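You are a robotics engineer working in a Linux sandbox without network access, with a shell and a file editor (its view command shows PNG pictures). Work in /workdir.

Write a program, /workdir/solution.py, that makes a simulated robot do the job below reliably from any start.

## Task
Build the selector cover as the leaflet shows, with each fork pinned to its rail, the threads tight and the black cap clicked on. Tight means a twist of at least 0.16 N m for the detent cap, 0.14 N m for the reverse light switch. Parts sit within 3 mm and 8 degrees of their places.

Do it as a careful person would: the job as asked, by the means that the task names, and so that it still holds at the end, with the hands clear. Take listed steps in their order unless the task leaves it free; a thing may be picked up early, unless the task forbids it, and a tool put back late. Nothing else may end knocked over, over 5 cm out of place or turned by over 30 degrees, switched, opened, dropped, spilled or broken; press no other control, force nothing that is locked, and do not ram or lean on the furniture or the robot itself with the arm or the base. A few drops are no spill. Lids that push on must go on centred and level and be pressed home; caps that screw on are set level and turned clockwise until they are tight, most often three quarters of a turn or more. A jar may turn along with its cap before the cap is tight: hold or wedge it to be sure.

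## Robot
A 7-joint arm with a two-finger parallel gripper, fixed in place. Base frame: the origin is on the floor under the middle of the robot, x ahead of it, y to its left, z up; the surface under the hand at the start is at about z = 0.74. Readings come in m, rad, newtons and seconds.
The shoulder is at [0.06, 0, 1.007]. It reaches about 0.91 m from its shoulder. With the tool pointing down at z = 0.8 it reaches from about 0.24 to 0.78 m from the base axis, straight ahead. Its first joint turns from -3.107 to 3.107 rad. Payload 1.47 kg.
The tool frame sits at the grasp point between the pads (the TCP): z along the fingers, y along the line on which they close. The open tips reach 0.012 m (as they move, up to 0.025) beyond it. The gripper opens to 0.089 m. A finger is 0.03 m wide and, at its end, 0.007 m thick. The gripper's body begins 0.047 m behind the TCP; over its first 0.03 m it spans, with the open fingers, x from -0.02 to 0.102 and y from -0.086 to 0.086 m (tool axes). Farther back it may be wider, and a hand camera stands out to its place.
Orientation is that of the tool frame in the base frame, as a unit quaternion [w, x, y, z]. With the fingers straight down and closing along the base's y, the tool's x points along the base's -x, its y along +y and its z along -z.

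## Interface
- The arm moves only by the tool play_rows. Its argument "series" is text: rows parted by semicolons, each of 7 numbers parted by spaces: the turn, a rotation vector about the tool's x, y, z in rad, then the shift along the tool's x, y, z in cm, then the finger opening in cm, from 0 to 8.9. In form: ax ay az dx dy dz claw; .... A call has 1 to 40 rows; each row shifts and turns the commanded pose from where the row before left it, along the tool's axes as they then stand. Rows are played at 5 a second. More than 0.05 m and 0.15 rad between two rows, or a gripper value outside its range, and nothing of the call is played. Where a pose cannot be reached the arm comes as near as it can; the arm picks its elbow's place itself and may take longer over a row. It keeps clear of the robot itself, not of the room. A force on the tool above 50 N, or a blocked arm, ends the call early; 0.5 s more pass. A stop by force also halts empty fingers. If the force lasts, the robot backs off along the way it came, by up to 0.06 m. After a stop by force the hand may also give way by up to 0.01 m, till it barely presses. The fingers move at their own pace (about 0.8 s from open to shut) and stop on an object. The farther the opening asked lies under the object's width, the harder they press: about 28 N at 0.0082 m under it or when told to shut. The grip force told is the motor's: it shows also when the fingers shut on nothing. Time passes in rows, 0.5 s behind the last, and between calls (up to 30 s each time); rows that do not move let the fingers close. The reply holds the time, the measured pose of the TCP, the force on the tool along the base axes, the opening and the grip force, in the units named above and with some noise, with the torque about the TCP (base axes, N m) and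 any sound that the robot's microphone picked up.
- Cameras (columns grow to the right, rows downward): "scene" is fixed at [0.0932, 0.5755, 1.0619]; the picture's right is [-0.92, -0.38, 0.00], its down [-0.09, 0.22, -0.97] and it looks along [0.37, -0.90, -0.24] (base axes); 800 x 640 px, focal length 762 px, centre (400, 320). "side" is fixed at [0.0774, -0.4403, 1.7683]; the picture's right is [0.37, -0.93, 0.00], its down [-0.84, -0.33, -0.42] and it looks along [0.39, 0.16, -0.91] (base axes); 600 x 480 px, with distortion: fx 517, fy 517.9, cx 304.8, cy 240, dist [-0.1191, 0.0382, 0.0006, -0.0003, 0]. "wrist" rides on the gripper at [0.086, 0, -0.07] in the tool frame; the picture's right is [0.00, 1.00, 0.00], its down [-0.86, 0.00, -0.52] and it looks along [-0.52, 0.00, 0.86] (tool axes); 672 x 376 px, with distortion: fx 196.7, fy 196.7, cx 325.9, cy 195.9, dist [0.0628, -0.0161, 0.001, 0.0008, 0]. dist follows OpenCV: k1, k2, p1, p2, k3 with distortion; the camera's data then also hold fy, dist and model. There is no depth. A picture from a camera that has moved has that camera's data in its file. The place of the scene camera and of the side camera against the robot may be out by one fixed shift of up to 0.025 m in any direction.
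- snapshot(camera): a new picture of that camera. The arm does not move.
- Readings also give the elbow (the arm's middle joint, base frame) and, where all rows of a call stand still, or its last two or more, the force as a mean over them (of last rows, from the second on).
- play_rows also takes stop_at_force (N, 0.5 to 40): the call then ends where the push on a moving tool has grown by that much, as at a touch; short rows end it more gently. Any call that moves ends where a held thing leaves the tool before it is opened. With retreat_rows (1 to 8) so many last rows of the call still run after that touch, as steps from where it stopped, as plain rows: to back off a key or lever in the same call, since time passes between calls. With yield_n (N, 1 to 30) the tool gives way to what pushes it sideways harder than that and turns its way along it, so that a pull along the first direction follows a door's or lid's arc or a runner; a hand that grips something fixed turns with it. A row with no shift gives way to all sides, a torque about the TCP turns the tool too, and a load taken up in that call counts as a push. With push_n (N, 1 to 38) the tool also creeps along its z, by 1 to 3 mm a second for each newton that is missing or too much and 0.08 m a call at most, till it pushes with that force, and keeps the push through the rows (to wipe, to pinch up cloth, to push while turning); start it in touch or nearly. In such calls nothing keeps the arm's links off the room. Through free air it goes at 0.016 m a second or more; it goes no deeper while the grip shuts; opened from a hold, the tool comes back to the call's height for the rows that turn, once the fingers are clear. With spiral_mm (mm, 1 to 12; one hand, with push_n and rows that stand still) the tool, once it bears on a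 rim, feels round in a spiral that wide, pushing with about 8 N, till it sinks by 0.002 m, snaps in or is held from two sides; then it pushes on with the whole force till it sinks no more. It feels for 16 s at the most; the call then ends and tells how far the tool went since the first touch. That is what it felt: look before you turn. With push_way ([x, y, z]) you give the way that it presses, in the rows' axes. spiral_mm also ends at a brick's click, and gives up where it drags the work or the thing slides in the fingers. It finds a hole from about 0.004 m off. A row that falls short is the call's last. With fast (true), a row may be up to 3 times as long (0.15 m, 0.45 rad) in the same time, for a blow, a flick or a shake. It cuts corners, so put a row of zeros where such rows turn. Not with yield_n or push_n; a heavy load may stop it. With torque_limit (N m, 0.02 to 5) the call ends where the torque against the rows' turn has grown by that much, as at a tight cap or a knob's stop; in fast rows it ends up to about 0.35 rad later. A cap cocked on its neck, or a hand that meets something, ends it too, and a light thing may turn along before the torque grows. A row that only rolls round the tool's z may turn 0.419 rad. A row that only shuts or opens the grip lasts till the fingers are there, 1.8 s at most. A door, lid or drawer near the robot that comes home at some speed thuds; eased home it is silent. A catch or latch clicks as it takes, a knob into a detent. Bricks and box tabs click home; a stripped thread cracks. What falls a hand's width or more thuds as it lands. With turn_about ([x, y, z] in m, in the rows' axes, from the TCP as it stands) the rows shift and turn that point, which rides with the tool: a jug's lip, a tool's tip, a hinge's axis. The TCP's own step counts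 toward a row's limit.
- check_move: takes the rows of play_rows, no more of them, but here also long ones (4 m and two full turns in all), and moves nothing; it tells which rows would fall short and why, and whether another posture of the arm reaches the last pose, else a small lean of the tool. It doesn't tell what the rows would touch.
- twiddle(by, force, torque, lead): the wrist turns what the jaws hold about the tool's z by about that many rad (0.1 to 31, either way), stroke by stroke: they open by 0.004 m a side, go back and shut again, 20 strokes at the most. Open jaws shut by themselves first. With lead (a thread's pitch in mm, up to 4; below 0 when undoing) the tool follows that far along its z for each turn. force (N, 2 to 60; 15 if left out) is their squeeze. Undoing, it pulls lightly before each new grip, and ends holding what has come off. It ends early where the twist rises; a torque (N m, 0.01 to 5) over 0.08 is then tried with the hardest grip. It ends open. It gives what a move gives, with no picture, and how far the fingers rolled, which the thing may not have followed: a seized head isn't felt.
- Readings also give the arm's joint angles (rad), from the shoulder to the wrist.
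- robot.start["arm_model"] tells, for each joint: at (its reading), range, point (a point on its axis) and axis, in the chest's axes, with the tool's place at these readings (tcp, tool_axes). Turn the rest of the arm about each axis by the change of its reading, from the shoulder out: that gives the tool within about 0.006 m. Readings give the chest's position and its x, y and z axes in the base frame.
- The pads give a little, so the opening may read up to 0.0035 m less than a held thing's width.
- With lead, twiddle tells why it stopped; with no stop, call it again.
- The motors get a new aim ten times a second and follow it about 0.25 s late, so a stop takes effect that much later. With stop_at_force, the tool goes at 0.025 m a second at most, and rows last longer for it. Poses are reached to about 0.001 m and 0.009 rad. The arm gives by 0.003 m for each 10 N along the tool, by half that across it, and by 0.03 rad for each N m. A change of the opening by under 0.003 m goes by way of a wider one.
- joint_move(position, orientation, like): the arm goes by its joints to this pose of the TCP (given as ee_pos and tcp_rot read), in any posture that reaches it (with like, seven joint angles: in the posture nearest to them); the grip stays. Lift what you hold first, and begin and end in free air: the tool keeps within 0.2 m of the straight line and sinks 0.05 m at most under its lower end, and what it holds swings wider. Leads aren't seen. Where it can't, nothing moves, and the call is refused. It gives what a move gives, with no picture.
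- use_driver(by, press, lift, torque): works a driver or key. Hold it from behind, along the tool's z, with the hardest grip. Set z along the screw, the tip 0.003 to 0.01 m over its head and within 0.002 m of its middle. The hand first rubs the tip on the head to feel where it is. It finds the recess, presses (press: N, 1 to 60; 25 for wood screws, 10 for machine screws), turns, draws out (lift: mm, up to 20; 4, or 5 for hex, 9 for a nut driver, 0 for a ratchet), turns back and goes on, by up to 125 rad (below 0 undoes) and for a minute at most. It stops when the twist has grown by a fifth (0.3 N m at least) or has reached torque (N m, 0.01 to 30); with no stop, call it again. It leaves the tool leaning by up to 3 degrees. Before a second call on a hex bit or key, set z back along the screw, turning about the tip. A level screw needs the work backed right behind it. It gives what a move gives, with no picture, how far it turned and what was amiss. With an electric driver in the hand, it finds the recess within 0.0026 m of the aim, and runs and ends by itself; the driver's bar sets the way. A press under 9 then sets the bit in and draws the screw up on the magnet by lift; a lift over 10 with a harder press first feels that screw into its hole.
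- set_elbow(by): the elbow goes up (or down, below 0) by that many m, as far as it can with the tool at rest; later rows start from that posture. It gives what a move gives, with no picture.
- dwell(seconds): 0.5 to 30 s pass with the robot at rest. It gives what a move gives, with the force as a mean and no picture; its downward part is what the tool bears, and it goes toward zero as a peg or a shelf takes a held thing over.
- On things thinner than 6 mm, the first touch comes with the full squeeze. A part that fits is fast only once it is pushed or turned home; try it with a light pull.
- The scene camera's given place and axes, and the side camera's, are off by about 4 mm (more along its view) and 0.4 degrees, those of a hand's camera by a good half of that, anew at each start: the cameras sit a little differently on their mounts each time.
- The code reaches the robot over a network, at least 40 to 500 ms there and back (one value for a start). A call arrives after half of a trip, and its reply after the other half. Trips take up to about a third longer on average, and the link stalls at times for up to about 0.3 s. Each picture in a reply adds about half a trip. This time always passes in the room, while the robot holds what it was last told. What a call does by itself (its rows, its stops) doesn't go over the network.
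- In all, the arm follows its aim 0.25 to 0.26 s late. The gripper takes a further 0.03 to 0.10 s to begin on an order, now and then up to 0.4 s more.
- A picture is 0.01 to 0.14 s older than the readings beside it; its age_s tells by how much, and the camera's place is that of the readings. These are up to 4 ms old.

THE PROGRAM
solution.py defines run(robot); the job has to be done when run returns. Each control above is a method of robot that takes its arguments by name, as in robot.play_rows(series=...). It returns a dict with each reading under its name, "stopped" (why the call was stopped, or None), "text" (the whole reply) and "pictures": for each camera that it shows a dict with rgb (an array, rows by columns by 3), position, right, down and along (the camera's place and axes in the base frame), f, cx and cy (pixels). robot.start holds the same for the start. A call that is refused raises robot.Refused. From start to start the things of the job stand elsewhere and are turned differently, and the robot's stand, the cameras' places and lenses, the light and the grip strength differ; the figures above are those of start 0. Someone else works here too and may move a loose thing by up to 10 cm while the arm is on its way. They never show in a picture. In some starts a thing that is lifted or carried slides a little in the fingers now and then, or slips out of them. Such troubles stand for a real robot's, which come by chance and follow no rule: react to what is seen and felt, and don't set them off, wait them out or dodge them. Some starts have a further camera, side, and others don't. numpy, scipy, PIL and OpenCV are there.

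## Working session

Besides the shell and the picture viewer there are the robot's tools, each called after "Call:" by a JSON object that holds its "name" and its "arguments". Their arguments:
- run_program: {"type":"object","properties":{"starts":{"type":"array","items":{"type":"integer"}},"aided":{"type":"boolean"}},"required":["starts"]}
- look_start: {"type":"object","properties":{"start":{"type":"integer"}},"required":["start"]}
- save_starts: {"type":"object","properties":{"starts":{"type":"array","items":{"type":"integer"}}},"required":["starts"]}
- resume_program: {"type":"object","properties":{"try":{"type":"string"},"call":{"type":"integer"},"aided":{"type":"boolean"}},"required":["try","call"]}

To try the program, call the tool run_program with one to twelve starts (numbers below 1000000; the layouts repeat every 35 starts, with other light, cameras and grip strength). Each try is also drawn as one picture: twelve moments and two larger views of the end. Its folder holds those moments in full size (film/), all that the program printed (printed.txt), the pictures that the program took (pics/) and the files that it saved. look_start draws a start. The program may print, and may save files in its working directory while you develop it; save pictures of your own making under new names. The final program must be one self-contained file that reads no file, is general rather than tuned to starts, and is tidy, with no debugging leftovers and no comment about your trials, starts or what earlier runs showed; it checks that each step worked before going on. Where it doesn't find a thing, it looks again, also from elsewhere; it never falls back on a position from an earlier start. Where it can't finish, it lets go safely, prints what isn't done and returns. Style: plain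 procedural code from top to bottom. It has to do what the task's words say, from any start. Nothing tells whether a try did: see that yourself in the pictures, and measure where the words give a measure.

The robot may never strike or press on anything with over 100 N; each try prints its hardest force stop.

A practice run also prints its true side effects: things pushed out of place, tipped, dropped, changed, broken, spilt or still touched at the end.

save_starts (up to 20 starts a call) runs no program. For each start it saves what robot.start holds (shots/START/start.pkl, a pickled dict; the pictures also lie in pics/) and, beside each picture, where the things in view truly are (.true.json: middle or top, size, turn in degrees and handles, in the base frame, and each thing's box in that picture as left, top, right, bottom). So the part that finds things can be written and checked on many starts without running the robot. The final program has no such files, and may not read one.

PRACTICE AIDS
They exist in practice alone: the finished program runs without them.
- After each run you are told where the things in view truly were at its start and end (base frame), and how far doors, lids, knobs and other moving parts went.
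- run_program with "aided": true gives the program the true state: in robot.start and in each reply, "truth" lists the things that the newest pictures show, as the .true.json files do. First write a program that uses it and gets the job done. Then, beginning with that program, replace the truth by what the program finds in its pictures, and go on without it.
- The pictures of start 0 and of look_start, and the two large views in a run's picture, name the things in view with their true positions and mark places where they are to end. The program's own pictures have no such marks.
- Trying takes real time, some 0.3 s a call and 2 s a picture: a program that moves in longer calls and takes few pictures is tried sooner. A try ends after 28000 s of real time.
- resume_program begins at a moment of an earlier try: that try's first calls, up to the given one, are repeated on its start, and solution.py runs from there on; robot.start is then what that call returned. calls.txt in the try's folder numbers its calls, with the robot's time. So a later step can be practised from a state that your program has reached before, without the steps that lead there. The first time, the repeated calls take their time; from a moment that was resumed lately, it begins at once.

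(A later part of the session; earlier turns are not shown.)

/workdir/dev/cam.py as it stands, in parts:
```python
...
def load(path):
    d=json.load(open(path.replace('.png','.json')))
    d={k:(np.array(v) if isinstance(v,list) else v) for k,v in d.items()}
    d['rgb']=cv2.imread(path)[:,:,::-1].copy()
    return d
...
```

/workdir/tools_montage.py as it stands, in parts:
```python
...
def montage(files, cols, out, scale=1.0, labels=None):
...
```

```bash
cd /workdir; cat src/d_fitting.py src/f_arm.py
```

```text
# ---------------------------------------------------------------- fitting shapes to pictures

CAMERA = pose([0.0856, 0, -0.0704], axes_from([-0.5171, 0, 0.8559], Y))


def view_of(picture, opening):
    """A hand camera picture with its lens, its stated pose and the pixels that the hand leaves free."""
    right, along = np.array(picture['right']), np.array(picture['along'])
    view = Record(rgb=np.ascontiguousarray(picture['rgb']), dist=picture.get('dist', np.zeros(5)),
                  stated=pose(picture['position'], axes_from(along, right)), opening=opening,
                  focal=np.array([picture['f'], picture.get('fy', picture['f'])]),
                  centre=np.array([picture['cx'], picture['cy']]))
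    view.tool = view.stated @ inverse(CAMERA)
    view.free = np.ones(view.rgb.shape[:2], np.uint8)
    for piece in hand_pieces(opening)[:-1]:
        draw(view, view.free, apply(inverse(CAMERA), piece.corners), 0)
    return view


def draw(view, canvas, corners, value):
    """Fills the outline of a convex piece whose corners are given in the camera's frame."""
    if len(corners) < 20:
        corners = np.linspace(corners[:, None], corners[None], 9).reshape(-1, 3)
    ahead = corners[corners[:, 2] > 0.015]
    if len(ahead):
        cv2.fillConvexPoly(canvas, cv2.convexHull(project(view, ahead).round().astype(np.int32)), value)


def project(view, points):
    """Pixels of points that are given in the camera's frame."""
    k1, k2, p1, p2 = view.dist[:4]
    depth = np.maximum(points[..., 2], 0.005)
    x, y = points[..., 0] / depth, points[..., 1] / depth
    r2 = np.minimum(x * x + y * y, 4.0)
    gain = 1 + r2 * (k1 + k2 * r2) + 2 * (p1 * y + p2 * x) * (r2 < 4)
    return np.stack([x * gain + p2 * r2, y * gain + p1 * r2], -1) * view.focal + view.centre


def eye_of(cell, view):
    return view.stated @ cell.mount


def pixels_of(cell, view, points):
    return project(view, apply(inverse(eye_of(cell, view)), points))


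def sample(image, pixels, smooth=True):
    """Values of an image at any array of pixels; zero outside of it."""
    flat = np.float32(pixels).reshape(-1, 2)
    grid = np.resize(flat, (len(flat) // 512 + 1, 512, 2))
    values = cv2.remap(image, grid, None, cv2.INTER_LINEAR if smooth else cv2.INTER_NEAREST)
    return values.reshape((-1,) + image.shape[2:])[:len(flat)].reshape(pixels.shape[:-1] + image.shape[2:])


def in_sight(cell, view, points, things):
    """Which points are in the picture, with neither the hand nor one of the things in front."""
    clear = sample(view.free, pixels_of(cell, view, points), False) > 0
    eye = eye_of(cell, view)[:3, 3]
    for thing in things:
        back = inverse(thing.pose)
        clear[clear] = ~hidden_by(thing.shape, apply(back, points[clear]), apply(back, eye))
    return clear


def facing_edges(shape, eye):
    """Edge samples that are turned toward an eye given in the shape's frame."""
    front = np.einsum('ik,ijk->ij', eye - shape.edges[:, 0], shape.edges[:, 2:]) > 0
    return np.flatnonzero(np.where(shape.smooth, front[:, 0] != front[:, 1], front.any(1)))


def seen_edges(cell, view, thing, others):
    index = facing_edges(thing.shape, apply(inverse(thing.pose), eye_of(cell, view)[:3, 3]))
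    return index[in_sight(cell, view, apply(thing.pose, thing.shape.edges[index, 0]), [thing, *others])]


def match_edges(cell, view, thing, index, reach):
    """Searches across each edge sample for the nearest step in colour, up to `reach` pixels."""
    eye = eye_of(cell, view)
    points = apply(thing.pose, thing.shape.edges[index, 0])
    stretch = thing.shape.edges[index, 1] @ thing.pose[:3, :3].T
    across = unit(np.cross(points - eye[:3, 3], stretch))
    here, aside, ahead = pixels_of(cell, view, np.stack([points, points + across * 1e-4, points + stretch]))
    normal = unit((ahead - here)[:, ::-1] * [1, -1])
    scale = np.sum((aside - here) * normal, 1) / 1e-4
    steps = np.arange(-reach - 1, reach + 1.1, 0.5)
    line = here[:, None] + steps[:, None] * normal[:, None]
    beside = 0.7 * unit(ahead - here)[:, None]
    colours = sum(np.float32(sample(view.rgb, line + k * beside)) for k in (-1, 0, 1)) / 3
    slope = np.linalg.norm(colours[:, 2:] - colours[:, :-2], axis=2) / np.sqrt(colours[:, 1:-1].mean(2) + 20)
    before, peak, after = slope[:, :-2], slope[:, 1:-1], slope[:, 2:]
    merit = ((peak >= before) & (peak > after)) * np.sqrt(peak) * np.exp(-(steps[2:-2] / reach) ** 2)
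    best = (np.arange(len(index)), merit.argmax(1))
    fine = 0.25 * (after[best] - before[best]) / np.maximum(2 * peak[best] - before[best] - after[best], 1e-6)
    strength = np.where(merit[best] > 0, peak[best] ** 2 / (peak[best] ** 2 + 1), 0)
    return Record(points=points, across=across * scale[:, None], eye=eye, strength=strength,
                  off=steps[2:-2][best[1]] + np.clip(fine, -0.25, 0.25),
                  length=np.minimum(np.linalg.norm(ahead - here, axis=1), 3))


def nudged(T, step, about):
    return shifted(turned(T, step[3:], about), step[:3])


def fit(cell, views, thing, play, others=(), reaches=(5, 3, 2, 1.5), mount_play=None):
    """Moves a thing until its edges lie on those in the views; returns the share that does.

    `play` is the 6 x 6 covariance of its pose (shift, then turn about its middle, in base axes).
    With `mount_play` the camera's seat on the hand is corrected along with it.
    """
    size = 6 if mount_play is None else 12
    prior = np.zeros((size, size))
    prior[:6, :6] = np.linalg.inv(play)
    if mount_play is not None:
        prior[6:, 6:] = np.linalg.inv(mount_play)
    moved, support = np.zeros(size), 0.0
    for stage, reach in enumerate(reaches):
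        if stage % 2 == 0:
            seen = [(view, seen_edges(cell, view, thing, others)) for view in views]
        found = [match_edges(cell, view, thing, index, reach) for view, index in seen if len(index)]
        if not found:
            return 0.0
        middle = apply(thing.pose, thing.shape.middle)
        J = np.vstack([np.hstack([m.across, np.cross(m.points - middle, m.across), -m.across @ m.eye[:3, :3],
                                  np.cross(m.across, m.points - m.eye[:3, 3]) @ m.eye[:3, :3]])[:, :size] for m in found])
        off, strength, length = (np.concatenate([getattr(m, k) for m in found]) for k in ('off', 'strength', 'length'))
        step = np.zeros(size)
        for width in np.array([0.7, 0.45, 0.3, 0.3]) * reach:
            weight = 0.2 * strength * length / (1 + ((off - J @ step) / width) ** 2) ** 2
            information = prior + J.T @ (J * weight[:, None])
            step = np.linalg.solve(information, J.T @ (weight * off) - prior @ moved)
        moved += step
        thing.pose = nudged(thing.pose, step[:6], middle)
        if mount_play is not None:
            cell.mount = cell.mount @ pose(step[6:9], turn(step[9:]))
        support = np.sum(length * strength * np.exp(-(off - J @ step) ** 2)) / length.sum()
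        thing.doubt, thing.outline = np.linalg.inv(information)[:6, :6], length.sum()
    return support


def spread(shift, tilt=0.0, yaw=None, lift=None):
    """Covariance of a pose from its likely errors in millimetres and degrees."""
    errors = [shift * MM, shift * MM, (shift if lift is None else lift) * MM,
              tilt * DEG, tilt * DEG, (tilt if yaw is None else yaw) * DEG]
    return np.diag(np.square(errors) + 1e-12)


# ---------------------------------------------------------------- the arm

SHOULDER = np.array([0.06, 0, 1.007])
DOWN = np.diag([1.0, -1, -1])
WIDE = 0.089


def tool_of(reply):
    w, x, y, z = reply['tcp_rot']
    return pose(reply['ee_pos'], Rotation.from_quat([x, y, z, w]).as_matrix())


def stance_of(T):
    """A tool pose as the arm sees it: azimuth, radius, height, lean (two numbers) and spin."""
    offset = T[..., :3, 3] - SHOULDER
    azimuth = bearing(offset)
    R = turn(-azimuth[..., None] * Z) @ T[..., :3, :3]
    hinge = np.cross(-Z, R[..., 2])
    lean = unit(hinge) * np.arctan2(np.linalg.norm(hinge, axis=-1), -R[..., 2, 2])[..., None]
    spin = bearing((turn(-lean) @ R)[..., 0])
    return np.stack([azimuth, np.hypot(offset[..., 0], offset[..., 1]), T[..., 2, 3], lean[..., 0], lean[..., 1], spin], -1)


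def pose_at(stance):
    azimuth, radius, height, side, pitch, spin = np.moveaxis(np.asarray(stance, float), -1, 0)[..., None]
    place = SHOULDER * [1, 1, 0] + radius * heading(azimuth[..., 0]) + height * Z
    return pose(place, turn(azimuth * Z) @ turn(side * X + pitch * Y) @ turn(spin * Z) @ DOWN)


def chain(model, joints):
    """Tool poses, joint places and joint axes for rows of joint angles."""
    T = pose(np.tile(SHOULDER * Z, (len(joints), 1)))
    places, axes = [], []
    for angles, at, point, axis in zip(joints.T, model['at'], np.array(model['point']), unit(model['axis'])):
        places.append(T[:, :3, :3] @ point + T[:, :3, 3])
        axes.append(T[:, :3, :3] @ axis)
        R = turn((angles - at)[:, None] * axis)
        T = T @ pose(point - R @ point, R)
    tool = pose(model['tcp'], axes_from(model['tool_axes'][2], np.array(model['tool_axes'][0])))
    return T @ tool, np.stack(places, 1), np.stack(axes, 1)


def postures(model, targets):
    """Elbow-up joint angles for tool poses, the joints' places, and the room left to the arm's limits (rad)."""
    stance = stance_of(targets)
    joints = np.tile([0, 0.3, 0, 1.7, 0, 1.0, 0], (len(targets), 1))
    joints[:, 0], joints[:, 6] = stance[:, 0], -stance[:, 5]
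    for _ in range(14):
        tools, places, axes = chain(model, joints)
        miss = np.hstack([targets[:, :3, 3] - tools[:, :3, 3],
                          0.25 * turn_of(targets[:, :3, :3] @ tools[:, :3, :3].transpose(0, 2, 1))])
        J = np.concatenate([np.cross(axes, tools[:, None, :3, 3] - places), 0.25 * axes], 2)
        step = (J @ np.linalg.solve(J.transpose(0, 2, 1) @ J + 1e-5 * np.eye(6), miss[..., None]))[..., 0]
        joints += step / np.maximum(1, abs(step).max(1, keepdims=True) / 0.25)
    joints[:, 6] = wrap(joints[:, 6])
    low, high = np.array(model['range']).T
    room = np.minimum(np.minimum(joints - low, high - joints).min(1) - 0.1, joints[:, 3] - 0.55)
    return joints, places, np.where(np.linalg.norm(miss, axis=1) < 0.001, room, -1)


def unwound(stance, last_joint):
    """The stance with its spin counted the way that the arm's last joint gets there."""
    return stance + np.eye(6)[5] * 2 * np.pi * np.round((-last_joint - stance[5]) / (2 * np.pi))


def spaced(pose_of, step, twist=0.14):
    """Poses along a path (a function of 0 to 1) that are close enough to be rows."""
    count = 1
    while True:
        poses = [pose_of(f) for f in np.linspace(0, 1, count + 1)]
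        excess = (np.array([gap_between(a, b) for a, b in zip(poses, poses[1:])]) / [step, twist]).max()
        if excess <= 1:
            return poses[1:]
        count = max(count + 1, int(count * excess))


def line(A, B, step=0.02):
    swing = turn_of(B[:3, :3] @ A[:3, :3].T)
    return spaced(lambda f: pose(A[:3, 3] + f * (B[:3, 3] - A[:3, 3]), turn(f * swing) @ A[:3, :3]), step)


def rows_of(start, poses, opening):
    steps = [inverse(a) @ b for a, b in zip([start] + poses, poses)]
    return '; '.join(' '.join('%.6f' % v for v in (*turn_of(D[:3, :3]), *D[:3, 3] * 100, opening * 100)) for D in steps)


def note(cell, reply, aim=None):
    """Keeps a reply; without an aim, the tool's measured pose is the one that rows go on from."""
    cell.reply, cell.tool = reply, tool_of(reply)
    cell.aim = cell.tool if aim is None else aim
    return reply


def play(cell, poses, **options):
    """Plays tool poses; returns why they were cut short, or None."""
    for first in range(0, len(poses), 40):
        batch = poses[first:first + 40]
        reply = cell.robot.play_rows(series=rows_of(cell.aim, batch, cell.claw), **options)
        stop = reply['stopped'] or ('out of reach' if 'out of reach' in reply['text'] else None)
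        note(cell, reply, None if stop or 'push_n' in options or 'yield_n' in options else batch[-1])
        if stop:
            return stop
    return None
```

```bash
cd /workdir; cat src/e_finding.py
```

```text
# ---------------------------------------------------------------- finding things

WOOD, GREY, BLACK, GOLD, RED, BLUE, GREEN = range(7)
SHOWS_AS = {'grey': (0.4, 1, 0.6, 0, 0, 0.1, 0), 'steel': (0.6, 1, 0.6, 0.1, 0, 0.1, 0),
            'black': (0.1, 0.5, 1, 0, 0, 0.1, 0), 'gold': (0.3, 0.1, 0.2, 1, 0, 0, 0),
            'red': (0, 0, 0, 0, 1, 0, 0), 'navy': (0.1, 0.2, 0.3, 0, 0, 1, 0), 'green': (0, 0, 0.1, 0, 0, 0, 1)}
COUNTS = {'pin': 2, 'switch': 1, 'spring': 2, 'cap': 2, 'big fork': 1, 'interlock': 1,
          'rail': 2, 'small fork': 1, 'breather': 1, 'plunger': 2}
UNSURE = 101
CORNER, SIDE = np.array([-0.9, -1.0, 0]), 2000


def logs_of(view):
    return np.log(cv2.GaussianBlur(np.float32(view.rgb), (0, 0), 0.7) + 4)


def tones_of(view):
    """The tone of each pixel, with the wood of the bench as the measure of light and colour cast."""
    if not hasattr(view, 'tones'):
        logs = logs_of(view)
        warm, green, light = np.moveaxis(logs @ np.float32([[1, -0.5, 0.33], [0, 1, 0.33], [-1, -0.5, 0.33]]), -1, 0)
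        wood, level = (abs(warm - 0.58) < 0.25) & (abs(green - 0.11) < 0.05) & (light > 4.4), 5.0
        if wood.mean() > 0.05:
            warm, green, level = warm - np.median(warm[wood]) + 0.56, green - np.median(green[wood]) + 0.09, np.median(light[wood])
        tests = {GREEN: (green > 0.2) & (logs[..., 1] > logs[..., 0] + 0.2), RED: (green < -0.15) & (warm > 0.3),
                 BLUE: warm < -0.2, GOLD: green > 0.16, BLACK: light < level - 0.85, GREY: warm < 0.22}
        view.tones = np.uint8(np.select(list(tests.values()), list(tests), WOOD))
    return view.tones


def backdrop_of(cell, view):
    """What each pixel would show without the parts: 0 the bench, 1 a board's face, 2 something else."""
    backdrop, back = np.zeros_like(view.free), inverse(eye_of(cell, view))
    ground = apply(back @ cell.bench, np.stack(np.meshgrid(np.arange(-0.8, 0.8, 0.02), np.arange(-0.5, 0.001, 0.02), 0), -1))
    draw(view, backdrop, ground.reshape(-1, 3), 2)
    for thing in cell.boards + cell.large:
        for k, piece in enumerate(thing.shape.solids):
            draw(view, backdrop, apply(back @ thing.pose, piece.corners), 2)
            if k == 0 and 'board' in thing.name:
                draw(view, backdrop, apply(back @ thing.pose, piece.corners[piece.corners[:, 2] > 0]), 1)
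    return np.where(cv2.dilate(np.uint8((backdrop == 2) | (view.free == 0)), np.ones((5, 5))), 2, backdrop)


def cues_of(cell, view):
    """For each pixel: its tone, how far it stands out from the backdrop, and the direction of the edge there."""
    if not hasattr(view, 'cues'):
        logs, tones, backdrop = logs_of(view), tones_of(view), backdrop_of(cell, view)
        odd = np.full(tones.shape, UNSURE / 255)
        for surface, tone in enumerate((WOOD, GREY)):
            plain = np.dstack([logs, np.ones_like(logs[..., 0])]) * ((backdrop == surface) & (tones == tone))[..., None]
            plain = cv2.GaussianBlur(cv2.resize(plain, None, fx=1 / 8, fy=1 / 8, interpolation=cv2.INTER_AREA), (0, 0), 3)
            ground = cv2.resize(plain[..., :3] / (plain[..., 3:] + 1e-9), tones.shape[::-1])
            apart = np.linalg.norm(logs - ground, axis=2) + 0.2 * (tones != tone)
            odd = np.where(backdrop == surface, np.clip((apart - 0.2) / 0.3, 0, 1), odd)
        dx, dy = (cv2.Sobel(logs, cv2.CV_32F, *order) for order in ((1, 0), (0, 1)))
        doubled = np.stack([(dx * dx - dy * dy).sum(2), (2 * dx * dy).sum(2)], -1)
        doubled = cv2.GaussianBlur(doubled / (np.linalg.norm(doubled, axis=2, keepdims=True) + 0.4), (0, 0), 1.2)
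        doubled[backdrop == 2] *= 0.5
        view.cues = np.uint8(np.dstack([tones, 255 * odd, 127 + 127 * doubled]).round())
    return view.cues


def grid(step):
    """Points over the whole bench plane, rows along y and columns along x."""
    ticks = np.arange(step / 2, SIDE, step) * MM
    return CORNER + np.stack(np.broadcast_arrays(ticks, ticks[:, None], TABLE), -1)


def heights_of(things):
    """A map in cells of 1 mm of how high the things stand over the bench (mm)."""
    heights = np.zeros((SIDE, SIDE), np.uint16)
    pieces = [(apply(thing.pose, piece.corners) - CORNER - TABLE * Z) / MM for thing in things for piece in thing.shape.solids]
    for corners in sorted(pieces, key=lambda corners: corners[:, 2].max()):
        outline = cv2.convexHull(np.int32(8 * corners[:, :2] - 4))
        cv2.fillConvexPoly(heights, outline, max(1, round(corners[:, 2].max())), shift=3)
    return heights


def height_at(heights, points):
    """The map's height under the points, in the base frame."""
    return TABLE + MM * sample(heights, (points[..., :2] - CORNER[:2]) / MM - 0.5, False)


def widened(heights, by):
    return cv2.dilate(heights, cv2.getStructuringElement(cv2.MORPH_ELLIPSE, (2 * by + 1, 2 * by + 1)))


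def tone_plan(cell, views, things=()):
    """A plan of the bench in cells of 5 mm: for each tone, the share of the views that show it there."""
    points = grid(5).reshape(-1, 3) + 0.005 * Z
    votes = np.zeros((7, len(points)), np.float32)
    for view in views:
        far = np.linalg.norm(points - view.stated[:3, 3], axis=1)
        index = np.flatnonzero(far < 2 * (view.stated[2, 3] - TABLE))
        index = index[in_sight(cell, view, points[index], things)]
        tones = sample(tones_of(view), pixels_of(cell, view, points[index]), False)
        votes[tones, index] += far[index] ** -4
    return (votes / (votes.sum(0) + 1e-6)).reshape(7, SIDE // 5, SIDE // 5)


def likely_spots(plan, shape, depth, count):
    """Poses at which a large thing's tones, with wood around them, match the plan best.

    Only what lies before y = `depth` in the thing's own frame is compared.
    """
    outline = shape.corners[ConvexHull(shape.corners[:, :2]).vertices]
    ring = np.vstack([np.linspace(a, b, int(np.linalg.norm(b - a) / 0.005) + 1) + 0.012 * unit(np.cross(b - a, Z))
                      for a, b in zip(outline, np.roll(outline, -1, 0))])
    tops = {tone: shape.skin[(shape.skin[:, 1, 2] > 0.3) & (shape.paints == paint), 0] for tone, paint in ((GREY, 'grey'), (BLUE, 'blue'))}
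    probes = {tone: points[points[:, 1] < depth] for tone, points in {WOOD: ring, **tops}.items() if len(points)}
    bins, places, peaks = np.arange(-47.5, 48) * 0.005, grid(5), []
    for yaw in np.arange(0, 360, 5) * DEG:
        match = 0
        for tone, points in probes.items():
            x, y, _ = turn(yaw * Z) @ points.T
            match += cv2.filter2D(plan[tone], -1, np.histogram2d(y, x, bins)[0] / len(points))
        peak = (match == cv2.dilate(match, np.ones((15, 15)))) & (match > 0.7 * match.max())
        peaks += [(value / len(probes), pose(place, turn(yaw * Z))) for value, place in zip(match[peak], places[peak])]
    return distinct(peaks, count, 0.04, 0.3)


def distinct(rated, count, shift, angle):
    """The best of pairs of merit and pose, no two of them alike."""
    merits, poses, kept = np.array([merit for merit, _ in rated], float), np.array([T for _, T in rated]), []
    while len(kept) < count and np.isfinite(merits).any():
        merit, T = rated[merits.argmax()]
        kept.append((merit, T))
        near = np.linalg.norm(poses[:, :3, 3] - T[:3, 3], axis=1) < shift
        merits[near & (np.sum(poses[:, :3, :3] * T[:3, :3], (1, 2)) > 1 + 2 * np.cos(angle))] = -np.inf
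    return kept


def thing_at(cell, name, T):
    return Record(name=name, shape=cell.shapes[name], pose=T, placed=False)


def middle_of(thing):
    return apply(thing.pose, thing.shape.middle)


def nearest_views(cell, views, point, count, things=()):
    clear = [view for view in views if in_sight(cell, view, point[None], things)[0]]
    return sorted(clear, key=lambda view: np.linalg.norm(view.stated[:3, 3] - point))[:count]


def find_fixture(cell, views, plan, name, count):
    """Finds the cover, a board or the leaflet; returns None where nothing fits."""
    found = []
    for match, T in likely_spots(plan, cell.shapes[name], 0.025 if name == 'leaflet' else 1, count):
        thing = thing_at(cell, name, T)
        support = fit(cell, nearest_views(cell, views, T[:3, 3], 4), thing, spread(10, 0, 3, 0), reaches=(8, 6, 4, 3, 2, 1.5))
        thing.merit = support * match
        if thing.merit > 0.25:
            found.append(thing)
    return max(found, key=lambda thing: thing.merit, default=None)


def best_views(cell, views, points, things, count=4):
    """For each view, the points of which it is one of the nearest clear views."""
    far = np.array([np.linalg.norm(points - view.stated[:3, 3], axis=1) for view in views], np.float32)
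    for view, row in zip(views, far):
        near = row < 0.5
        near[near] = in_sight(cell, view, points[near], things)
        row[~near] = np.inf
    return np.isfinite(far) & (far <= np.sort(far, 0)[:count][-1])


def odd_patches(cell, views, places, things):
    """Small groups of the places where something stands out, each with its views and the paints that show there."""
    odd, shows = np.zeros(len(places), bool), np.zeros((len(places), len(SHOWS_AS)))
    table = np.array(list(SHOWS_AS.values())).T
    for height in (0.006, 0.016, 0.028):
        points = places + height * Z
        chosen = best_views(cell, views, points, things)
        votes, paints = np.zeros(len(places)), np.zeros_like(shows)
        for view, index in zip(views, chosen):
            tone, seen = sample(cues_of(cell, view), pixels_of(cell, view, points[index]), False).T[:2]
            votes[index] += np.select([seen > UNSURE, seen < UNSURE], [1, -1.5])
            paints[index] += table[tone]
        odd |= votes > 1
        shows = np.maximum(shows, paints / np.maximum(chosen.sum(0), 1)[:, None])
    places, shows, patches = places[odd], shows[odd], []
    _, numbers, sizes = np.unique(places[:, :2] // 0.024, axis=0, return_inverse=True, return_counts=True)
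    for number in np.flatnonzero(sizes > 2):
        group = places[numbers == number]
        near = nearest_views(cell, views, group.mean(0) + 0.01 * Z, 3, things)
        if len(near) > 1:
            patches.append(Record(places=group, views=near, shows=dict(zip(SHOWS_AS, shows[numbers == number].max(0)))))
    return patches


def rests_of(name):
    """The ways in which a part may rest, as turns about its x and y and a lift: first the usual ones, then the others."""
    if name == 'rail':
        usual, others = [(-1, 0), (-1, 90), (-5, 0)], [(5, 0), (-5, 90), (5, 90), (0, 0, 6), (2, 0)]
    elif 'fork' in name:
        usual, others = [(0, 0)], [(20, 0), (-20, 0), (0, 20), (0, -20), (-80, 0), (90, 0), (125, 0), (0, 70), (0, -70), (0, 100), (0, -100)]
    else:
        usual, others = [(0, 0), (90, 0)], [(40, 0), (65, 0), (115, 0), (180, 0)]
    return [[pose(sum(lift) * MM * Z, turn(pitch * DEG * X) @ turn(roll * DEG * Y)) for pitch, roll, *lift in rests] for rests in (usual, others)]


def lookalikes(thing):
    """Other poses in which the part would fill nearly the same space."""
    turns = {'rail': [Y * np.pi / 2], 'cap': [X * np.pi], 'plunger': [X * np.pi],
             'breather': [X * np.pi, X * np.pi / 2, -X * np.pi / 2, Y * np.pi / 2, -Y * np.pi / 2]}.get(thing.name, [])
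    return [thing.pose @ turned(pose(), vector, thing.shape.middle) for vector in turns]


def cues_near(cell, view, pixels, moves):
    """The cues at each of the pixels, moved by each of the moves."""
    height, width = view.free.shape
    starts = np.int32(np.clip(pixels, 0, [width - 1, height - 1]).round() @ [1, width])
    packed = cues_of(cell, view).view(np.uint32).take(starts[..., None] + np.int32(moves.round() @ [1, width]), mode='clip')
    return packed[..., None].view(np.uint8)


def match(cell, views, shape, poses, shifts):
    """How well the views show a shape's paints, and its edges, for each pose moved by each small shift."""
    mixed = np.random.default_rng(0).permutation
    spots, index = mixed(len(shape.skin))[:30], mixed(len(shape.edges))[:450 if shape.smooth.mean() > 0.3 else 180]
    core = shape.skin[spots, 0] - 0.0015 * shape.skin[spots, 1]
    table = np.array([SHOWS_AS[paint] for paint in shape.paints[spots]], np.float32)
    place, stretch, *faces = shape.edges[index].transpose(1, 0, 2)
    middle = apply(poses.mean(0), shape.middle)
    paints, edges, outline = 0, 0, 5
    for view in views:
        seen = inverse(eye_of(cell, view)) @ poses
        moves = pixels_of(cell, view, middle + shifts) - pixels_of(cell, view, middle)
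        inner, starts, ends = (points @ seen[:, :3, :3].transpose(0, 2, 1) + seen[:, None, :3, 3] for points in (core, place, place + stretch))
        cues = cues_near(cell, view, project(view, inner), moves)
        paints += np.mean(table[np.arange(len(core))[:, None], cues[..., 0]] * (cues[..., 1] + np.float32(85)), 1) / 340
        one, other = (inverse(seen)[:, :3, 3] @ normal.T > np.sum(place * normal, 1) for normal in faces)
        k, e = np.nonzero(np.where(shape.smooth[index], one != other, one | other))
        here, ahead = project(view, starts[k, e]), project(view, ends[k, e])
        (u, v), length = unit(ahead - here).T, sample(view.free, here, False) * np.minimum(np.linalg.norm(ahead - here, axis=1), 3)
        cues = cues_near(cell, view, here, moves)
        for channel, weight in ((2, v * v - u * u), (3, -2 * u * v)):
            sums = sparse.csr_array((np.float32(weight * length / 127), (k, np.arange(len(k)))), (len(poses), len(k)))
            edges += sums @ (cues[..., channel] - np.float32(127))
        outline += np.bincount(k, length, len(poses))[:, None]
    return paints / len(views), edges / outline


def best_matches(cell, views, shape, poses, shifts, count):
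    paints, edges = match(cell, views, shape, poses, shifts)
    merit = np.sqrt(paints) * edges
    return [(merit[k].max(), shifted(poses[k], shifts[merit[k].argmax()])) for k in np.argsort(-merit.max(1))[:count]]


def likely_poses(cell, name, rests, patches):
    """Tries a part's rests, turned every way, on each patch; returns the best poses with their merit."""
    shape, rated = cell.shapes[name], []
    paint, spot = {'rail': ('black', (0, -12, 0)), 'pin': ('red', (0, 0, 29)), 'switch': ('green', (0, 0, 27))}.get(
        name, (shape.paints[0], (0, 0, 12) if 'fork' in name else shape.middle / MM))
    spot = np.array(spot) * MM
    for rest in rests:
        corners = (shape.corners - spot) @ rest[:3, :3].T
        upright = name in round_pieces() and abs(rest[2, 2]) > 0.999
        count = (12 if name == 'switch' else 1) if upright else int(np.clip(2 * np.pi * abs(corners[:, :2]).max() / 0.005, 16, 110))
        axes = turn(np.outer(np.arange(count) * 2 * np.pi / count, Z)) @ rest[:3, :3]
        poses = pose(rest[:3, 3] - axes @ spot - corners[:, 2].min() * Z, axes)
        for patch in patches:
            if patch.shows[paint] > (0.55 if paint == 'black' else 0.45):
                middle = patch.places.mean(0)
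                rated += best_matches(cell, patch.views, shape, shifted(poses, middle), patch.places - middle, 4)
    return rated


def jiggled(cell, views, shape, T):
    """The best of small shifts and turns of a pose, with its merit."""
    shifts, turns = np.random.default_rng(0).normal(0, 0.0018, (2, 40, 3)) * (np.arange(40) > 0)[:, None]
    return best_matches(cell, views, shape, T @ pose(shape.middle, turn(1.5 * turns / shape.radius)) @ pose(-shape.middle), shifts, 1)[0]


def weigh(cell, views, thing, others, play):
    """Fits a part to its nearest views and rates it; `merit` is 0.45 or more where it is right."""
    near = nearest_views(cell, views, middle_of(thing), 4, others)
    thing.merit = thing.evidence = 0
    support = fit(cell, near, thing, play, others, reaches=(4, 3, 2, 1.5)) if len(near) > 1 else 0
    if support:
        thing.merit = support * np.sqrt(match(cell, near, thing.shape, thing.pose[None], np.zeros((1, 3)))[0].item())
        thing.evidence = (support - 0.3) * thing.outline / len(near)
    return thing.merit


def overlap(one, other):
    """Whether a good share of the smaller of two things lies within the other, or hard by it."""
    small, large = sorted((one, other), key=lambda thing: thing.shape.radius)
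    points = apply(inverse(large.pose) @ small.pose, small.shape.skin[::5, 0])
    return np.mean(depth_in(large.shape, points).max(1) > -0.001) > 0.3


def fits_of(cell, views, name, rests, patches, others):
    """Fits a part to the likeliest poses that other things leave free."""
    shape, rated, things = cell.shapes[name], [], []
    for _, T in distinct(likely_poses(cell, name, rests, patches), 24, 0.01, 0.5):
        near = nearest_views(cell, views, apply(T, shape.middle), 3, others)
        if near and not any(overlap(thing_at(cell, name, T), other) for other in others):
            rated.append(jiggled(cell, near, shape, T))
    for _, T in distinct(rated, 5, 0.008, 0.5):
        thing = thing_at(cell, name, T)
        if weigh(cell, views, thing, others, spread(3, 12)) > 0.3:
            twins = [thing_at(cell, name, T) for T in lookalikes(thing)]
            twins = [twin for twin in twins if weigh(cell, views, twin, others, spread(3, 12)) > 0.8 * thing.merit]
            things.append(max([thing] + twins, key=lambda twin: twin.evidence))
    return things


def find_parts(cell, views, places, wanted, others):
    """Finds as many of the wanted parts (a list of names) on the places as it can."""
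    wanted, found, fits = list(wanted), [], []
    patches = odd_patches(cell, views, places[height_at(widened(heights_of(others), 2), places) <= places[:, 2]], others)
    for stage, least in ((0, 0.5), (1, 0.5), (None, 0.36)):
        for name in [name for name in COUNTS if name in wanted]:
            if stage is not None:
                fits += fits_of(cell, views, name, rests_of(name)[stage], patches, others + found)
            for thing in sorted(fits, key=lambda thing: -thing.merit):
                if thing.name == name and name in wanted and thing.merit > least and not any(overlap(thing, other) for other in found):
                    wanted.remove(name)
                    found.append(thing)
            taken = widened(heights_of(found), 6)
            patches = [patch for patch in patches if np.mean(height_at(taken, patch.places) > TABLE) < 0.8]
    return found


def find_bench(cell, views):
    """The bench's frame: on its front edge between the boards, with y toward the back."""
    frame = pose(np.mean([board.pose[:3, 3] for board in cell.boards], 0), cell.boards[0].pose[:3, :3])
    depths = np.arange(-0.3, -0.13, 0.002)
    points = apply(frame, np.stack(np.meshgrid(np.arange(-0.4, 0.4, 0.01), depths, 0), -1)[:, :, 0])
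    steps = 0
    for view in views:
        pixels = pixels_of(cell, view, points)
        free = sample(view.free, pixels, False)
        steps += np.sum(np.diff(np.log(sample(view.rgb, pixels)[..., 0] + 4.0), axis=0) * free[1:] * free[:-1], 1)
    return frame @ pose((depths[steps.argmax()] + 0.001) * Y)


def map_bench(cell, views):
    """Where parts may lie (points on the bench and the boards), and a height map of the bulky things beside them."""
    covered = height_at(widened(heights_of(cell.boards + cell.large), 3), grid(5)) > TABLE
    bulky = (tone_plan(cell, views)[WOOD] < 0.1) & ~covered & (apply(inverse(cell.bench), grid(5))[..., 1] > 0.08)
    bulky = cv2.morphologyEx(np.uint8(bulky), cv2.MORPH_OPEN, cv2.getStructuringElement(cv2.MORPH_ELLIPSE, (21, 21)))
    clutter = cv2.resize(np.uint16(bulky) * 70, (SIDE, SIDE), interpolation=cv2.INTER_NEAREST)
    places = grid(3).reshape(-1, 3)
    along, depth, _ = apply(inverse(cell.bench), places).T
    places = places[(abs(along) < 0.65) & (depth > -0.004) & (depth < 0.58) & (height_at(widened(clutter, 12), places) == TABLE)]
    over, near = (height_at(widened(heights_of(cell.boards), by), places) > TABLE for by in (0, 12))
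    return np.vstack([places[~over], places[near] + 0.01 * Z]), clutter
```

```bash
cd /workdir; cat dev/env.py dev/mech0.py dev/t2.py dev/t1.py dev/build.sh dev/sh.py
```

```text
import sys,glob,json,pickle,time,os
sys.path.insert(0,'/workdir');sys.path.insert(0,'/workdir/dev')
for _f in sorted(glob.glob('/workdir/src/*.py')): exec(compile(open(_f).read(),_f,'exec'))
np.set_printoptions(precision=4,suppress=True,linewidth=200)
from tools_montage import montage
from tools_truth import truth
import cam as _cam
def pkview(path,opening=0.0887):
    r=pickle.load(open(path,'rb')); return view_of(list(r['pictures'].values())[0],opening)
def fview(path,opening=0.0887): return view_of(_cam.load(path),opening)
def survey(s):
    d=pickle.load(open(f'/workdir/runs/008_start{s}/survey.pkl','rb'))
    fs=sorted(glob.glob(f'/workdir/runs/008_start{s}/pics/*wrist.png'))[1:]
    out=[]
    for f,(tag,p,_,_,claw) in zip(fs,d['views']):
        p=dict(p);p['rgb']=cv2.imread(f)[:,:,::-1];v=view_of(p,0.0887);v.tag=tag;out.append(v)
    return out
def overlay(cell,view,things,scale=3,pad=15,others=(),box_=None,col=(0,0,255),draw=True):
    px=np.vstack([pixels_of(cell,view,apply(t.pose,t.shape.corners)) for t in things])
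    h,w=view.rgb.shape[:2]
    x0,y0=np.clip(px.min(0)-pad,0,[w-2,h-2]).astype(int);x1,y1=np.clip(px.max(0)+pad,[x0+2,y0+2],[w,h]).astype(int)
    if box_: x0,y0,x1,y1=box_
    im=cv2.resize(np.ascontiguousarray(view.rgb[y0:y1,x0:x1,::-1]),None,fx=scale,fy=scale,interpolation=cv2.INTER_CUBIC)
    for t in things if draw else []:
        idx=seen_edges(cell,view,t,[o for o in list(things)+list(others) if o is not t])
        if not len(idx): continue
        p=pixels_of(cell,view,apply(t.pose,t.shape.edges[idx,0]))
        for u in ((p-[x0,y0]+0.5)*scale-0.5).round().astype(int):
            if 0<=u[0]<im.shape[1] and 0<=u[1]<im.shape[0]: im[u[1]:u[1]+1+(scale>3),u[0]:u[0]+1+(scale>3)]=col
    return im
def flat(x,y,yaw,z=0.74): return pose([x,y,z],turn(yaw*Z))
def mounts(): return pickle.load(open('/workdir/tmp/mounts.pkl','rb'))

import pickle
np.set_printoptions(precision=2,suppress=True,linewidth=200)
NAMES={'big shift fork':'big fork','small shift fork':'small fork','selector rail':'rail','fork pin':'pin','detent plunger':'plunger','detent spring':'spring','interlock plunger':'interlock','detent cap':'cap','reverse light switch':'switch','breather cap':'breather','selector cover':'cover'}
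def connect(robot):
    cell=Record(robot=robot,model=robot.start['arm_model'],claw=WIDE,mount=np.eye(4),shapes=all_shapes())
    note(cell,robot.start);return cell
def L(*a):
    with open('log.txt','a') as f: print(*a,file=f)
def say(cell,tag):
    r=cell.reply;extra=[l for l in r['text'].split('\n') if l.split(':')[0] not in('t','stops so far','ee_pos','tcp_rot','force','wrist_torque','grip_width','gripper_force','joint angles','elbow','chest position','chest axes','mean force',"joints allow a turn about the tool's z of")]
    L('  ',tag,'t',r['t'],'tcp',apply(inverse(cell.cover.pose),cell.tool[:3,3])*1000 if hasattr(cell,'cover') else '','F',np.array(r.get('mean force',r['force']))@cell.cover.pose[:3,:3] if hasattr(cell,'cover') else '','w',r['grip_width'],r['gripper_force'],'q3',r['joint angles'][2],[e[:260] for e in extra])
def travel(cell,T,height=0.87):
    a=unwound(stance_of(cell.aim),cell.reply['joint angles'][6]);q,_,room=postures(cell.model,T[None]);b=unwound(stance_of(T),q[0,6])
    a2,b2=a.copy(),b.copy();a2[2]=max(a[2],height);b2[2]=max(b[2],height)
    P=line(cell.aim,pose_at(a2),0.04)+spaced(lambda f:pose_at(a2+f*(b2-a2)),0.045)+line(pose_at(b2),T,0.03)
    s=play(cell,P+[T])
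    if s: say(cell,'TRAVEL '+s)
    return s
def settle(cell,T,tol=0.0005):
    for k in range(3):
        e=T[:3,3]-cell.tool[:3,3]
        if np.linalg.norm(e[:2])<tol and abs(e[2])<2*tol: break
        A=shifted(cell.aim,e*0.8);play(cell,[A,A])
    if gap_between(T,cell.tool)[0]>0.001: L('   settle',k,(T[:3,3]-cell.tool[:3,3])*1000,gap_between(T,cell.tool)[1]/DEG)
def look(cell):
    r=cell.robot.snapshot(camera='wrist');cell.truth=r.get('truth');return view_of(r['pictures']['wrist'],cell.reply['grip_width'])
def grip(cell,w):
    cell.claw=w;return play(cell,[cell.aim,cell.aim])
def from_truth(cell,t):
    name=NAMES[t['name']];shape=cell.shapes[name];R=turn(t['yaw']*DEG*Z)
    if name=='interlock': R=R@turn(np.pi/2*Y)
    return Record(name=name,shape=shape,pose=pose(np.array(t['centre'])-R@shape.middle,R),tilt=t['tilt'])
def calibrate(cell):
    c=cell.cover.pose[:3,3];views=[]
    for spin,pitch in [(0,25),(1.6,0),(2.6,0),(-2.6,0),(-1.6,0)]:
        s=stance_of(pose(c*[1,1,0]+0.86*Z,DOWN));s[3:]=0,-pitch*DEG,spin
        T=pose_at(s);T=shifted(T,-0.03*unit(T[:3,0]*[1,1,0]));travel(cell,T,0.86);views.append(look(cell))
    sup=fit(cell,views,cell.cover,spread(3,0,2,0),mount_play=np.diag([0.002**2,0.002**2,0.005**2]+[0.005**2]*3),reaches=(6,4,3,2,1.5,1.5))
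    L('calib',round(sup,2),cell.mount[:3,3]*1000,turn_of(cell.mount[:3,:3])/DEG)
def grasp_of(name,twist=0):
    """tool pose in part frame, width"""
    spec={'big fork':((0,-6,7),X,24),'small fork':((0,-6,7),X,24),'rail':((0,-17,-3),X,19.6),'pin':((0,0,25.5),X,12.6),'plunger':((0,0,19.5),X,11.8),'spring':((0,0,4),X,10.6),'cap':((0,0,22),X,28),'switch':((0,0,12),Y,24),'breather':((0,0,4),X,19.8),'interlock':((5,0,27),Y,14)}[name]
    down=X if name=='interlock' else -Z
    R=axes_from(down,np.cross(spec[1],down))@turn(twist*Z)
    return pose(np.array(spec[0])*MM-down*tip_reach(spec[2]*MM),R),spec[2]*MM
def spin(T): return stance_of(T)[5]
def tr(cell,name):
    for t in cell.truth:
        if NAMES.get(t['name'])==name: L('   truth',name,apply(inverse(cell.cover.pose),t['centre'])*1000,round(wrap(t['yaw']*DEG-bearing(cell.cover.pose[:3,0]))/DEG),t['tilt'])
def pick(cell,th,goal,twists=(0,np.pi)):
    best=None
    for tw in twists:
        G,w=grasp_of(th.name,tw);cost=max(abs(spin(th.pose@G)),abs(spin(goal@G)))
        if best is None or cost<best[0]: best=cost,tw
    G,w=grasp_of(th.name,best[1]);cell.claw=w+0.016
    T=th.pose@G;views=[]
    for off in ([0,0.04,-0.05],[-0.05,-0.04,-0.05]):
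        travel(cell,T@pose(off),0.87 if not views else 0);views.append(look(cell))
    p0=th.pose.copy();sup=fit(cell,views,th,spread(2,3 if th.name=='rail' else 0.3,3,0.5),reaches=(4,3,2,1.5))
    L(th.name,'fit',round(sup,2),(apply(th.pose,th.shape.middle)-apply(p0,th.shape.middle))*1000,turn_of(th.pose[:3,:3]@p0[:3,:3].T)/DEG)
    T=th.pose@G;play(cell,line(cell.aim,T@pose([0,0,-0.03]))+line(T@pose([0,0,-0.03]),T,0.01)+[T]);settle(cell,T)
    grip(cell,max(0,w-0.0085));0
    H=inverse(cell.tool)@th.pose;H0=inverse(G);H0[[0,2],3]=H[[0,2],3];H=H0
    A=shifted(cell.aim,[0,0,0.06]);s=play(cell,line(cell.aim,A,0.015)+[A,A,A]);say(cell,'lift')
    v=look(cell);h=Record(shape=th.shape,pose=v.tool@H);p0=h.pose.copy();sup=fit(cell,[v],h,spread(1,1),reaches=(3,2,1.5))
    L('   inhand',round(sup,2),(apply(h.pose,th.shape.middle)-apply(p0,th.shape.middle))@v.tool[:3,:3]*1000,turn_of(h.pose[:3,:3]@p0[:3,:3].T)@v.tool[:3,:3]/DEG)
    return inverse(H),w
def recover(cell):
    v=look(cell);p0=cell.cover.pose.copy();sup=fit(cell,[v],cell.cover,spread(2,0,1,0),reaches=(3,2,1.5))
    L('   cover',round(sup,2),(cell.cover.pose[:3,3]-p0[:3,3])*1000,turn_of(cell.cover.pose[:3,:3]@p0[:3,:3].T)/DEG)
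def seat(cell,local): return cell.cover.pose@local
def sync(cell):
    T=cell.tool;x,y,z,w=Rotation.from_matrix(T[:3,:3]).as_quat()
    note(cell,cell.robot.joint_move(position=list(T[:3,3]),orientation=[w,x,y,z],like=cell.reply['joint angles']),T)
def release(cell,w,name):
    grip(cell,w+0.008);A=shifted(cell.aim,[0,0,0.06]);play(cell,line(cell.aim,A,0.015)+[A]);sync(cell);look(cell);tr(cell,name)
def lower(cell,local,G,above,force=6,beyond=0.002,way=-Z,step=0.0015):
    d=cell.cover.pose[:3,:3]@way
    travel(cell,shifted(seat(cell,local)@G,-d*above));recover(cell);T=seat(cell,local)@G
    A=shifted(T,-d*above);play(cell,[A]);settle(cell,A)
    play(cell,line(cell.aim,shifted(cell.aim,d*(above+beyond)),step),stop_at_force=force);say(cell,'lowered')
    L('   short by',(cell.tool[:3,3]-T[:3,3])@cell.cover.pose[:3,:3]*1000)
    return T
def start(robot):
    cell=connect(robot);cell.things=[from_truth(cell,t) for t in robot.start['truth'] if t['name'] in NAMES]
    cell.cover=[t for t in cell.things if t.name=='cover'][0];return cell
def get(cell,name,k=0): return [t for t in cell.things if t.name==name][k]
def at(x,y,z,R=np.eye(3)): return pose(np.array([x,y,z])*MM,R)
def resumed(robot,s):
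    import sys;sys.path.insert(0,'/workdir')
    import os;cwd=os.getcwd();os.chdir('/workdir')
    from tools_truth import truth
    T=truth(s);model=pickle.load(open(f'shots/{s}/start.pkl','rb'))['arm_model'];os.chdir(cwd)
    cell=Record(robot=robot,model=model,claw=0.05,mount=np.eye(4),shapes=all_shapes())
    note(cell,robot.dwell(seconds=0.5));cell.claw=cell.reply['grip_width']
    cell.things=[from_truth(cell,t) for t in T];cell.cover=get(cell,'cover')
    f=f'/workdir/tmp/cal{s}.pkl'
    if os.path.exists(f): cell.mount,cell.cover.pose=pickle.load(open(f,'rb'))
    else:
        cell.claw=WIDE;calibrate(cell);pickle.dump((cell.mount,cell.cover.pose),open(f,'wb'))
    return cell
def still(cell,tag,n=3):
    play(cell,[cell.aim]*n);say(cell,tag);L('      torque',np.array(cell.reply['wrist_torque'])@cell.cover.pose[:3,:3]*100,'rot',turn_of(cell.tool[:3,:3]@cell.ref[:3,:3].T)@cell.cover.pose[:3,:3]/DEG if hasattr(cell,'ref') else '')
exec(open('/workdir/dev/env.py').read())
NAMES={'big shift fork':'big fork','small shift fork':'small fork','selector rail':'rail','fork pin':'pin','detent plunger':'plunger','detent spring':'spring','interlock plunger':'interlock','detent cap':'cap','reverse light switch':'switch','breather cap':'breather','selector cover':'cover'}
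M=mounts();S=all_shapes();FX=pickle.load(open('/workdir/tmp/fix.pkl','rb'))
ims=[];lab=[]
for s in map(int,sys.argv[1:]):
    cell=Record(mount=M[s][0],shapes=S);V=[v for v in survey(s) if v.tag=='low'];t0=time.time()
    F={n:thing_at(cell,n,T) for n,T in FX[s].items()}
    cell.large=[F['cover'],F['leaflet']];cell.boards=[F['left board'],F['right board']]
    t1=time.time()
    big=[F['cover'],F['leaflet']]
    cell.bench=find_bench(cell,survey(s)[:6]);n0=(inverse(cell.boards[1].pose)@cell.bench)[1,3].round(3);g,cl=map_bench(cell,survey(s)[:6]+V)
    t2=time.time();T=truth(s);msg=[];P0=g
    found=find_parts(cell,V,g,[n for n,c in COUNTS.items() for _ in range(c)],big)
    for t in T:
        name=NAMES[t['name']]
        if name=='cover': continue
        c=[(np.linalg.norm(middle_of(th)-t['centre']),th) for th in found if th.name==name]
        d,th=min(c,key=lambda x:x[0]) if c else (1,None)
        tilt=np.arccos(th.pose[2,2])/DEG if th else 0
        ok=d<(0.005 if name=='rail' else 0.003) and (abs(tilt-t['tilt'])<(25 if name=='spring' else 10) or name=='interlock' or (name=='spring' and tilt>160) or (name=='rail' and abs(180-tilt-t['tilt'])<10))
        if ok: continue
        R=turn(t['yaw']*DEG*Z)@(turn(np.pi/2*Y) if name=='interlock' else np.eye(3));u=thing_at(cell,name,pose(np.array(t['centre'])-R@S[name].middle,R));weigh(cell,V,u,big,spread(3,12))
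        near=nearest_views(cell,V,np.array(t['centre']),4,big)
        msg.append('\n    %s tilt %d/%d d %.0f m %.2f | true m %.2f odd %.0f views %s'%(name,t['tilt'],tilt,d*1000,th.merit if th else 0,u.merit,np.linalg.norm((P0-t['centre'])[:,:2],axis=1).min()*1000,[round(float(np.linalg.norm(v.stated[:3,3]-t['centre'])),2) for v in near]))
        for v in near[:3]:
            px=pixels_of(cell,v,np.array(t['centre']));x,y=np.clip(px-45,0,[672-90,376-90]).astype(int)
            ims.append(overlay(cell,v,[th if d<0.03 else u],2,box_=(x,y,x+90,y+90),draw=d<0.03));lab.append('%d %s'%(s,name))
    print(s,n0,'t %.1f %.1f %.1f'%(t1-t0,t2-t1,time.time()-t2),''.join(msg),flush=True)
montage(ims,9,'/workdir/tmp/m%s.png'%sys.argv[1],labels=lab)
exec(open('/workdir/dev/env.py').read())
M=mounts();S=all_shapes();out={}
for s in M:
    cell=Record(mount=np.eye(4),shapes=S);V=survey(s);H=V[:6];t0=time.time()
    plan=tone_plan(cell,H);r=[]
    F=[find_fixture(cell,H,plan,n,k) for n,k in(('cover',4),('leaflet',4),('left board',8),('right board',8))]
    f=lambda t:'none' if t is None else '%.2f (%s %.0f)'%(t.merit,(inverse(M[s][1])@t.pose)[:2,3].round(3),wrap(bearing(t.pose[:3,0])-bearing(M[s][1][:3,0]))/DEG)
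    print(s,' | '.join(map(f,F)),'%.1f'%(time.time()-t0))
    cell.mount=M[s][0]
    for t in F: fit(cell,nearest_views(cell,V,t.pose[:3,3],6),t,spread(3,0,1,0))
    out[s]={t.name:t.pose for t in F if t}
pickle.dump(out,open('/workdir/tmp/fix.pkl','wb'))
#!/bin/bash
# usage: build.sh [extra files]  -> solution.py
cd /workdir; cat src/*.py "$@" > solution.py; python -m py_compile solution.py && echo built $(wc -l < solution.py) lines
import sys,glob,cv2,numpy as np
sys.path.insert(0,'/workdir')
from tools_montage import montage
run=sys.argv[1];ims=[];lab=[]
run=sorted(glob.glob('/workdir/runs/%s*'%run))[-1] if run!='last' else sorted(glob.glob('/workdir/runs/*'))[-1]
for a in sys.argv[2:]:
    f=glob.glob(f'{run}/pics/{int(a):03d}_*.png')[0];im=cv2.imread(f)
    if 'wrist' in f: im=cv2.resize(im[20:376,150:500],None,fx=1.25,fy=1.25,interpolation=cv2.INTER_CUBIC)
    else: im=cv2.resize(im,None,fx=0.55,fy=0.55,interpolation=cv2.INTER_AREA)
    ims.append(im);lab.append(a)
montage(ims,3,'/workdir/tmp/a.png',labels=lab)
```

View /workdir/start0/pics/000_scene.png

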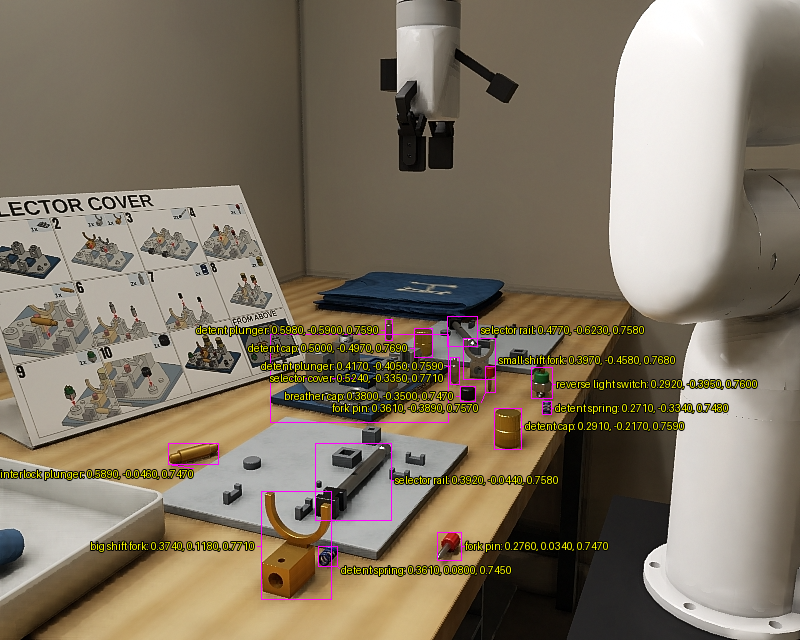

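```bash
cd /workdir; cat tools_truth.py tools_montage.py; python - <<'E'
import sys;sys.path.insert(0,'.')
from tools_montage import montage
import cv2,glob
fs=sorted(glob.glob('runs/008_start0/pics/*wrist.png'))
print(len(fs))
ims=[cv2.imread(f) for f in [fs[i] for i in (2,3,9,12,23,25)]]
montage(ims,2,'tmp/a.png',labels=list('abcdef'))
import json
print(json.load(open(glob.glob('shots/0/pics/*side*.true.json')[0]))[:3] if glob.glob('shots/0/pics/*side*.true.json') else glob.glob('shots/0/*'))
E
```

```text
import json, glob, numpy as np
def truth(i):
    out=[]
    for c in ('scene','wrist','side'):
        try: t=json.load(open(f'shots/{i}/pics/000_{c}.true.json'))['things']
        except FileNotFoundError: continue
        for x in t:
            if not any(y['name']==x['name'] and np.allclose(y['centre'],x['centre'],atol=2e-3) for y in out): out.append(x)
    return out
import sys, cv2, numpy as np
def montage(files, cols, out, scale=1.0, labels=None):
    ims=[cv2.imread(f) if isinstance(f,str) else f for f in files]
    h=max(i.shape[0] for i in ims); w=max(i.shape[1] for i in ims)
    rows=(len(ims)+cols-1)//cols
    M=np.zeros((rows*h,cols*w,3),np.uint8)
    for k,i in enumerate(ims):
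        i=i.copy()
        cv2.putText(i,str(labels[k]) if labels else str(k),(3,14),cv2.FONT_HERSHEY_SIMPLEX,0.5,(0,255,255),1)
        M[(k//cols)*h:(k//cols)*h+i.shape[0],(k%cols)*w:(k%cols)*w+i.shape[1]]=i
    if scale!=1: M=cv2.resize(M,None,fx=scale,fy=scale,interpolation=cv2.INTER_AREA if scale<1 else cv2.INTER_CUBIC)
    cv2.imwrite(out,M)
29Traceback (most recent call last):
  File "<stdin>", line 9, in <module>
KeyError: slice(None, 3, None)
```

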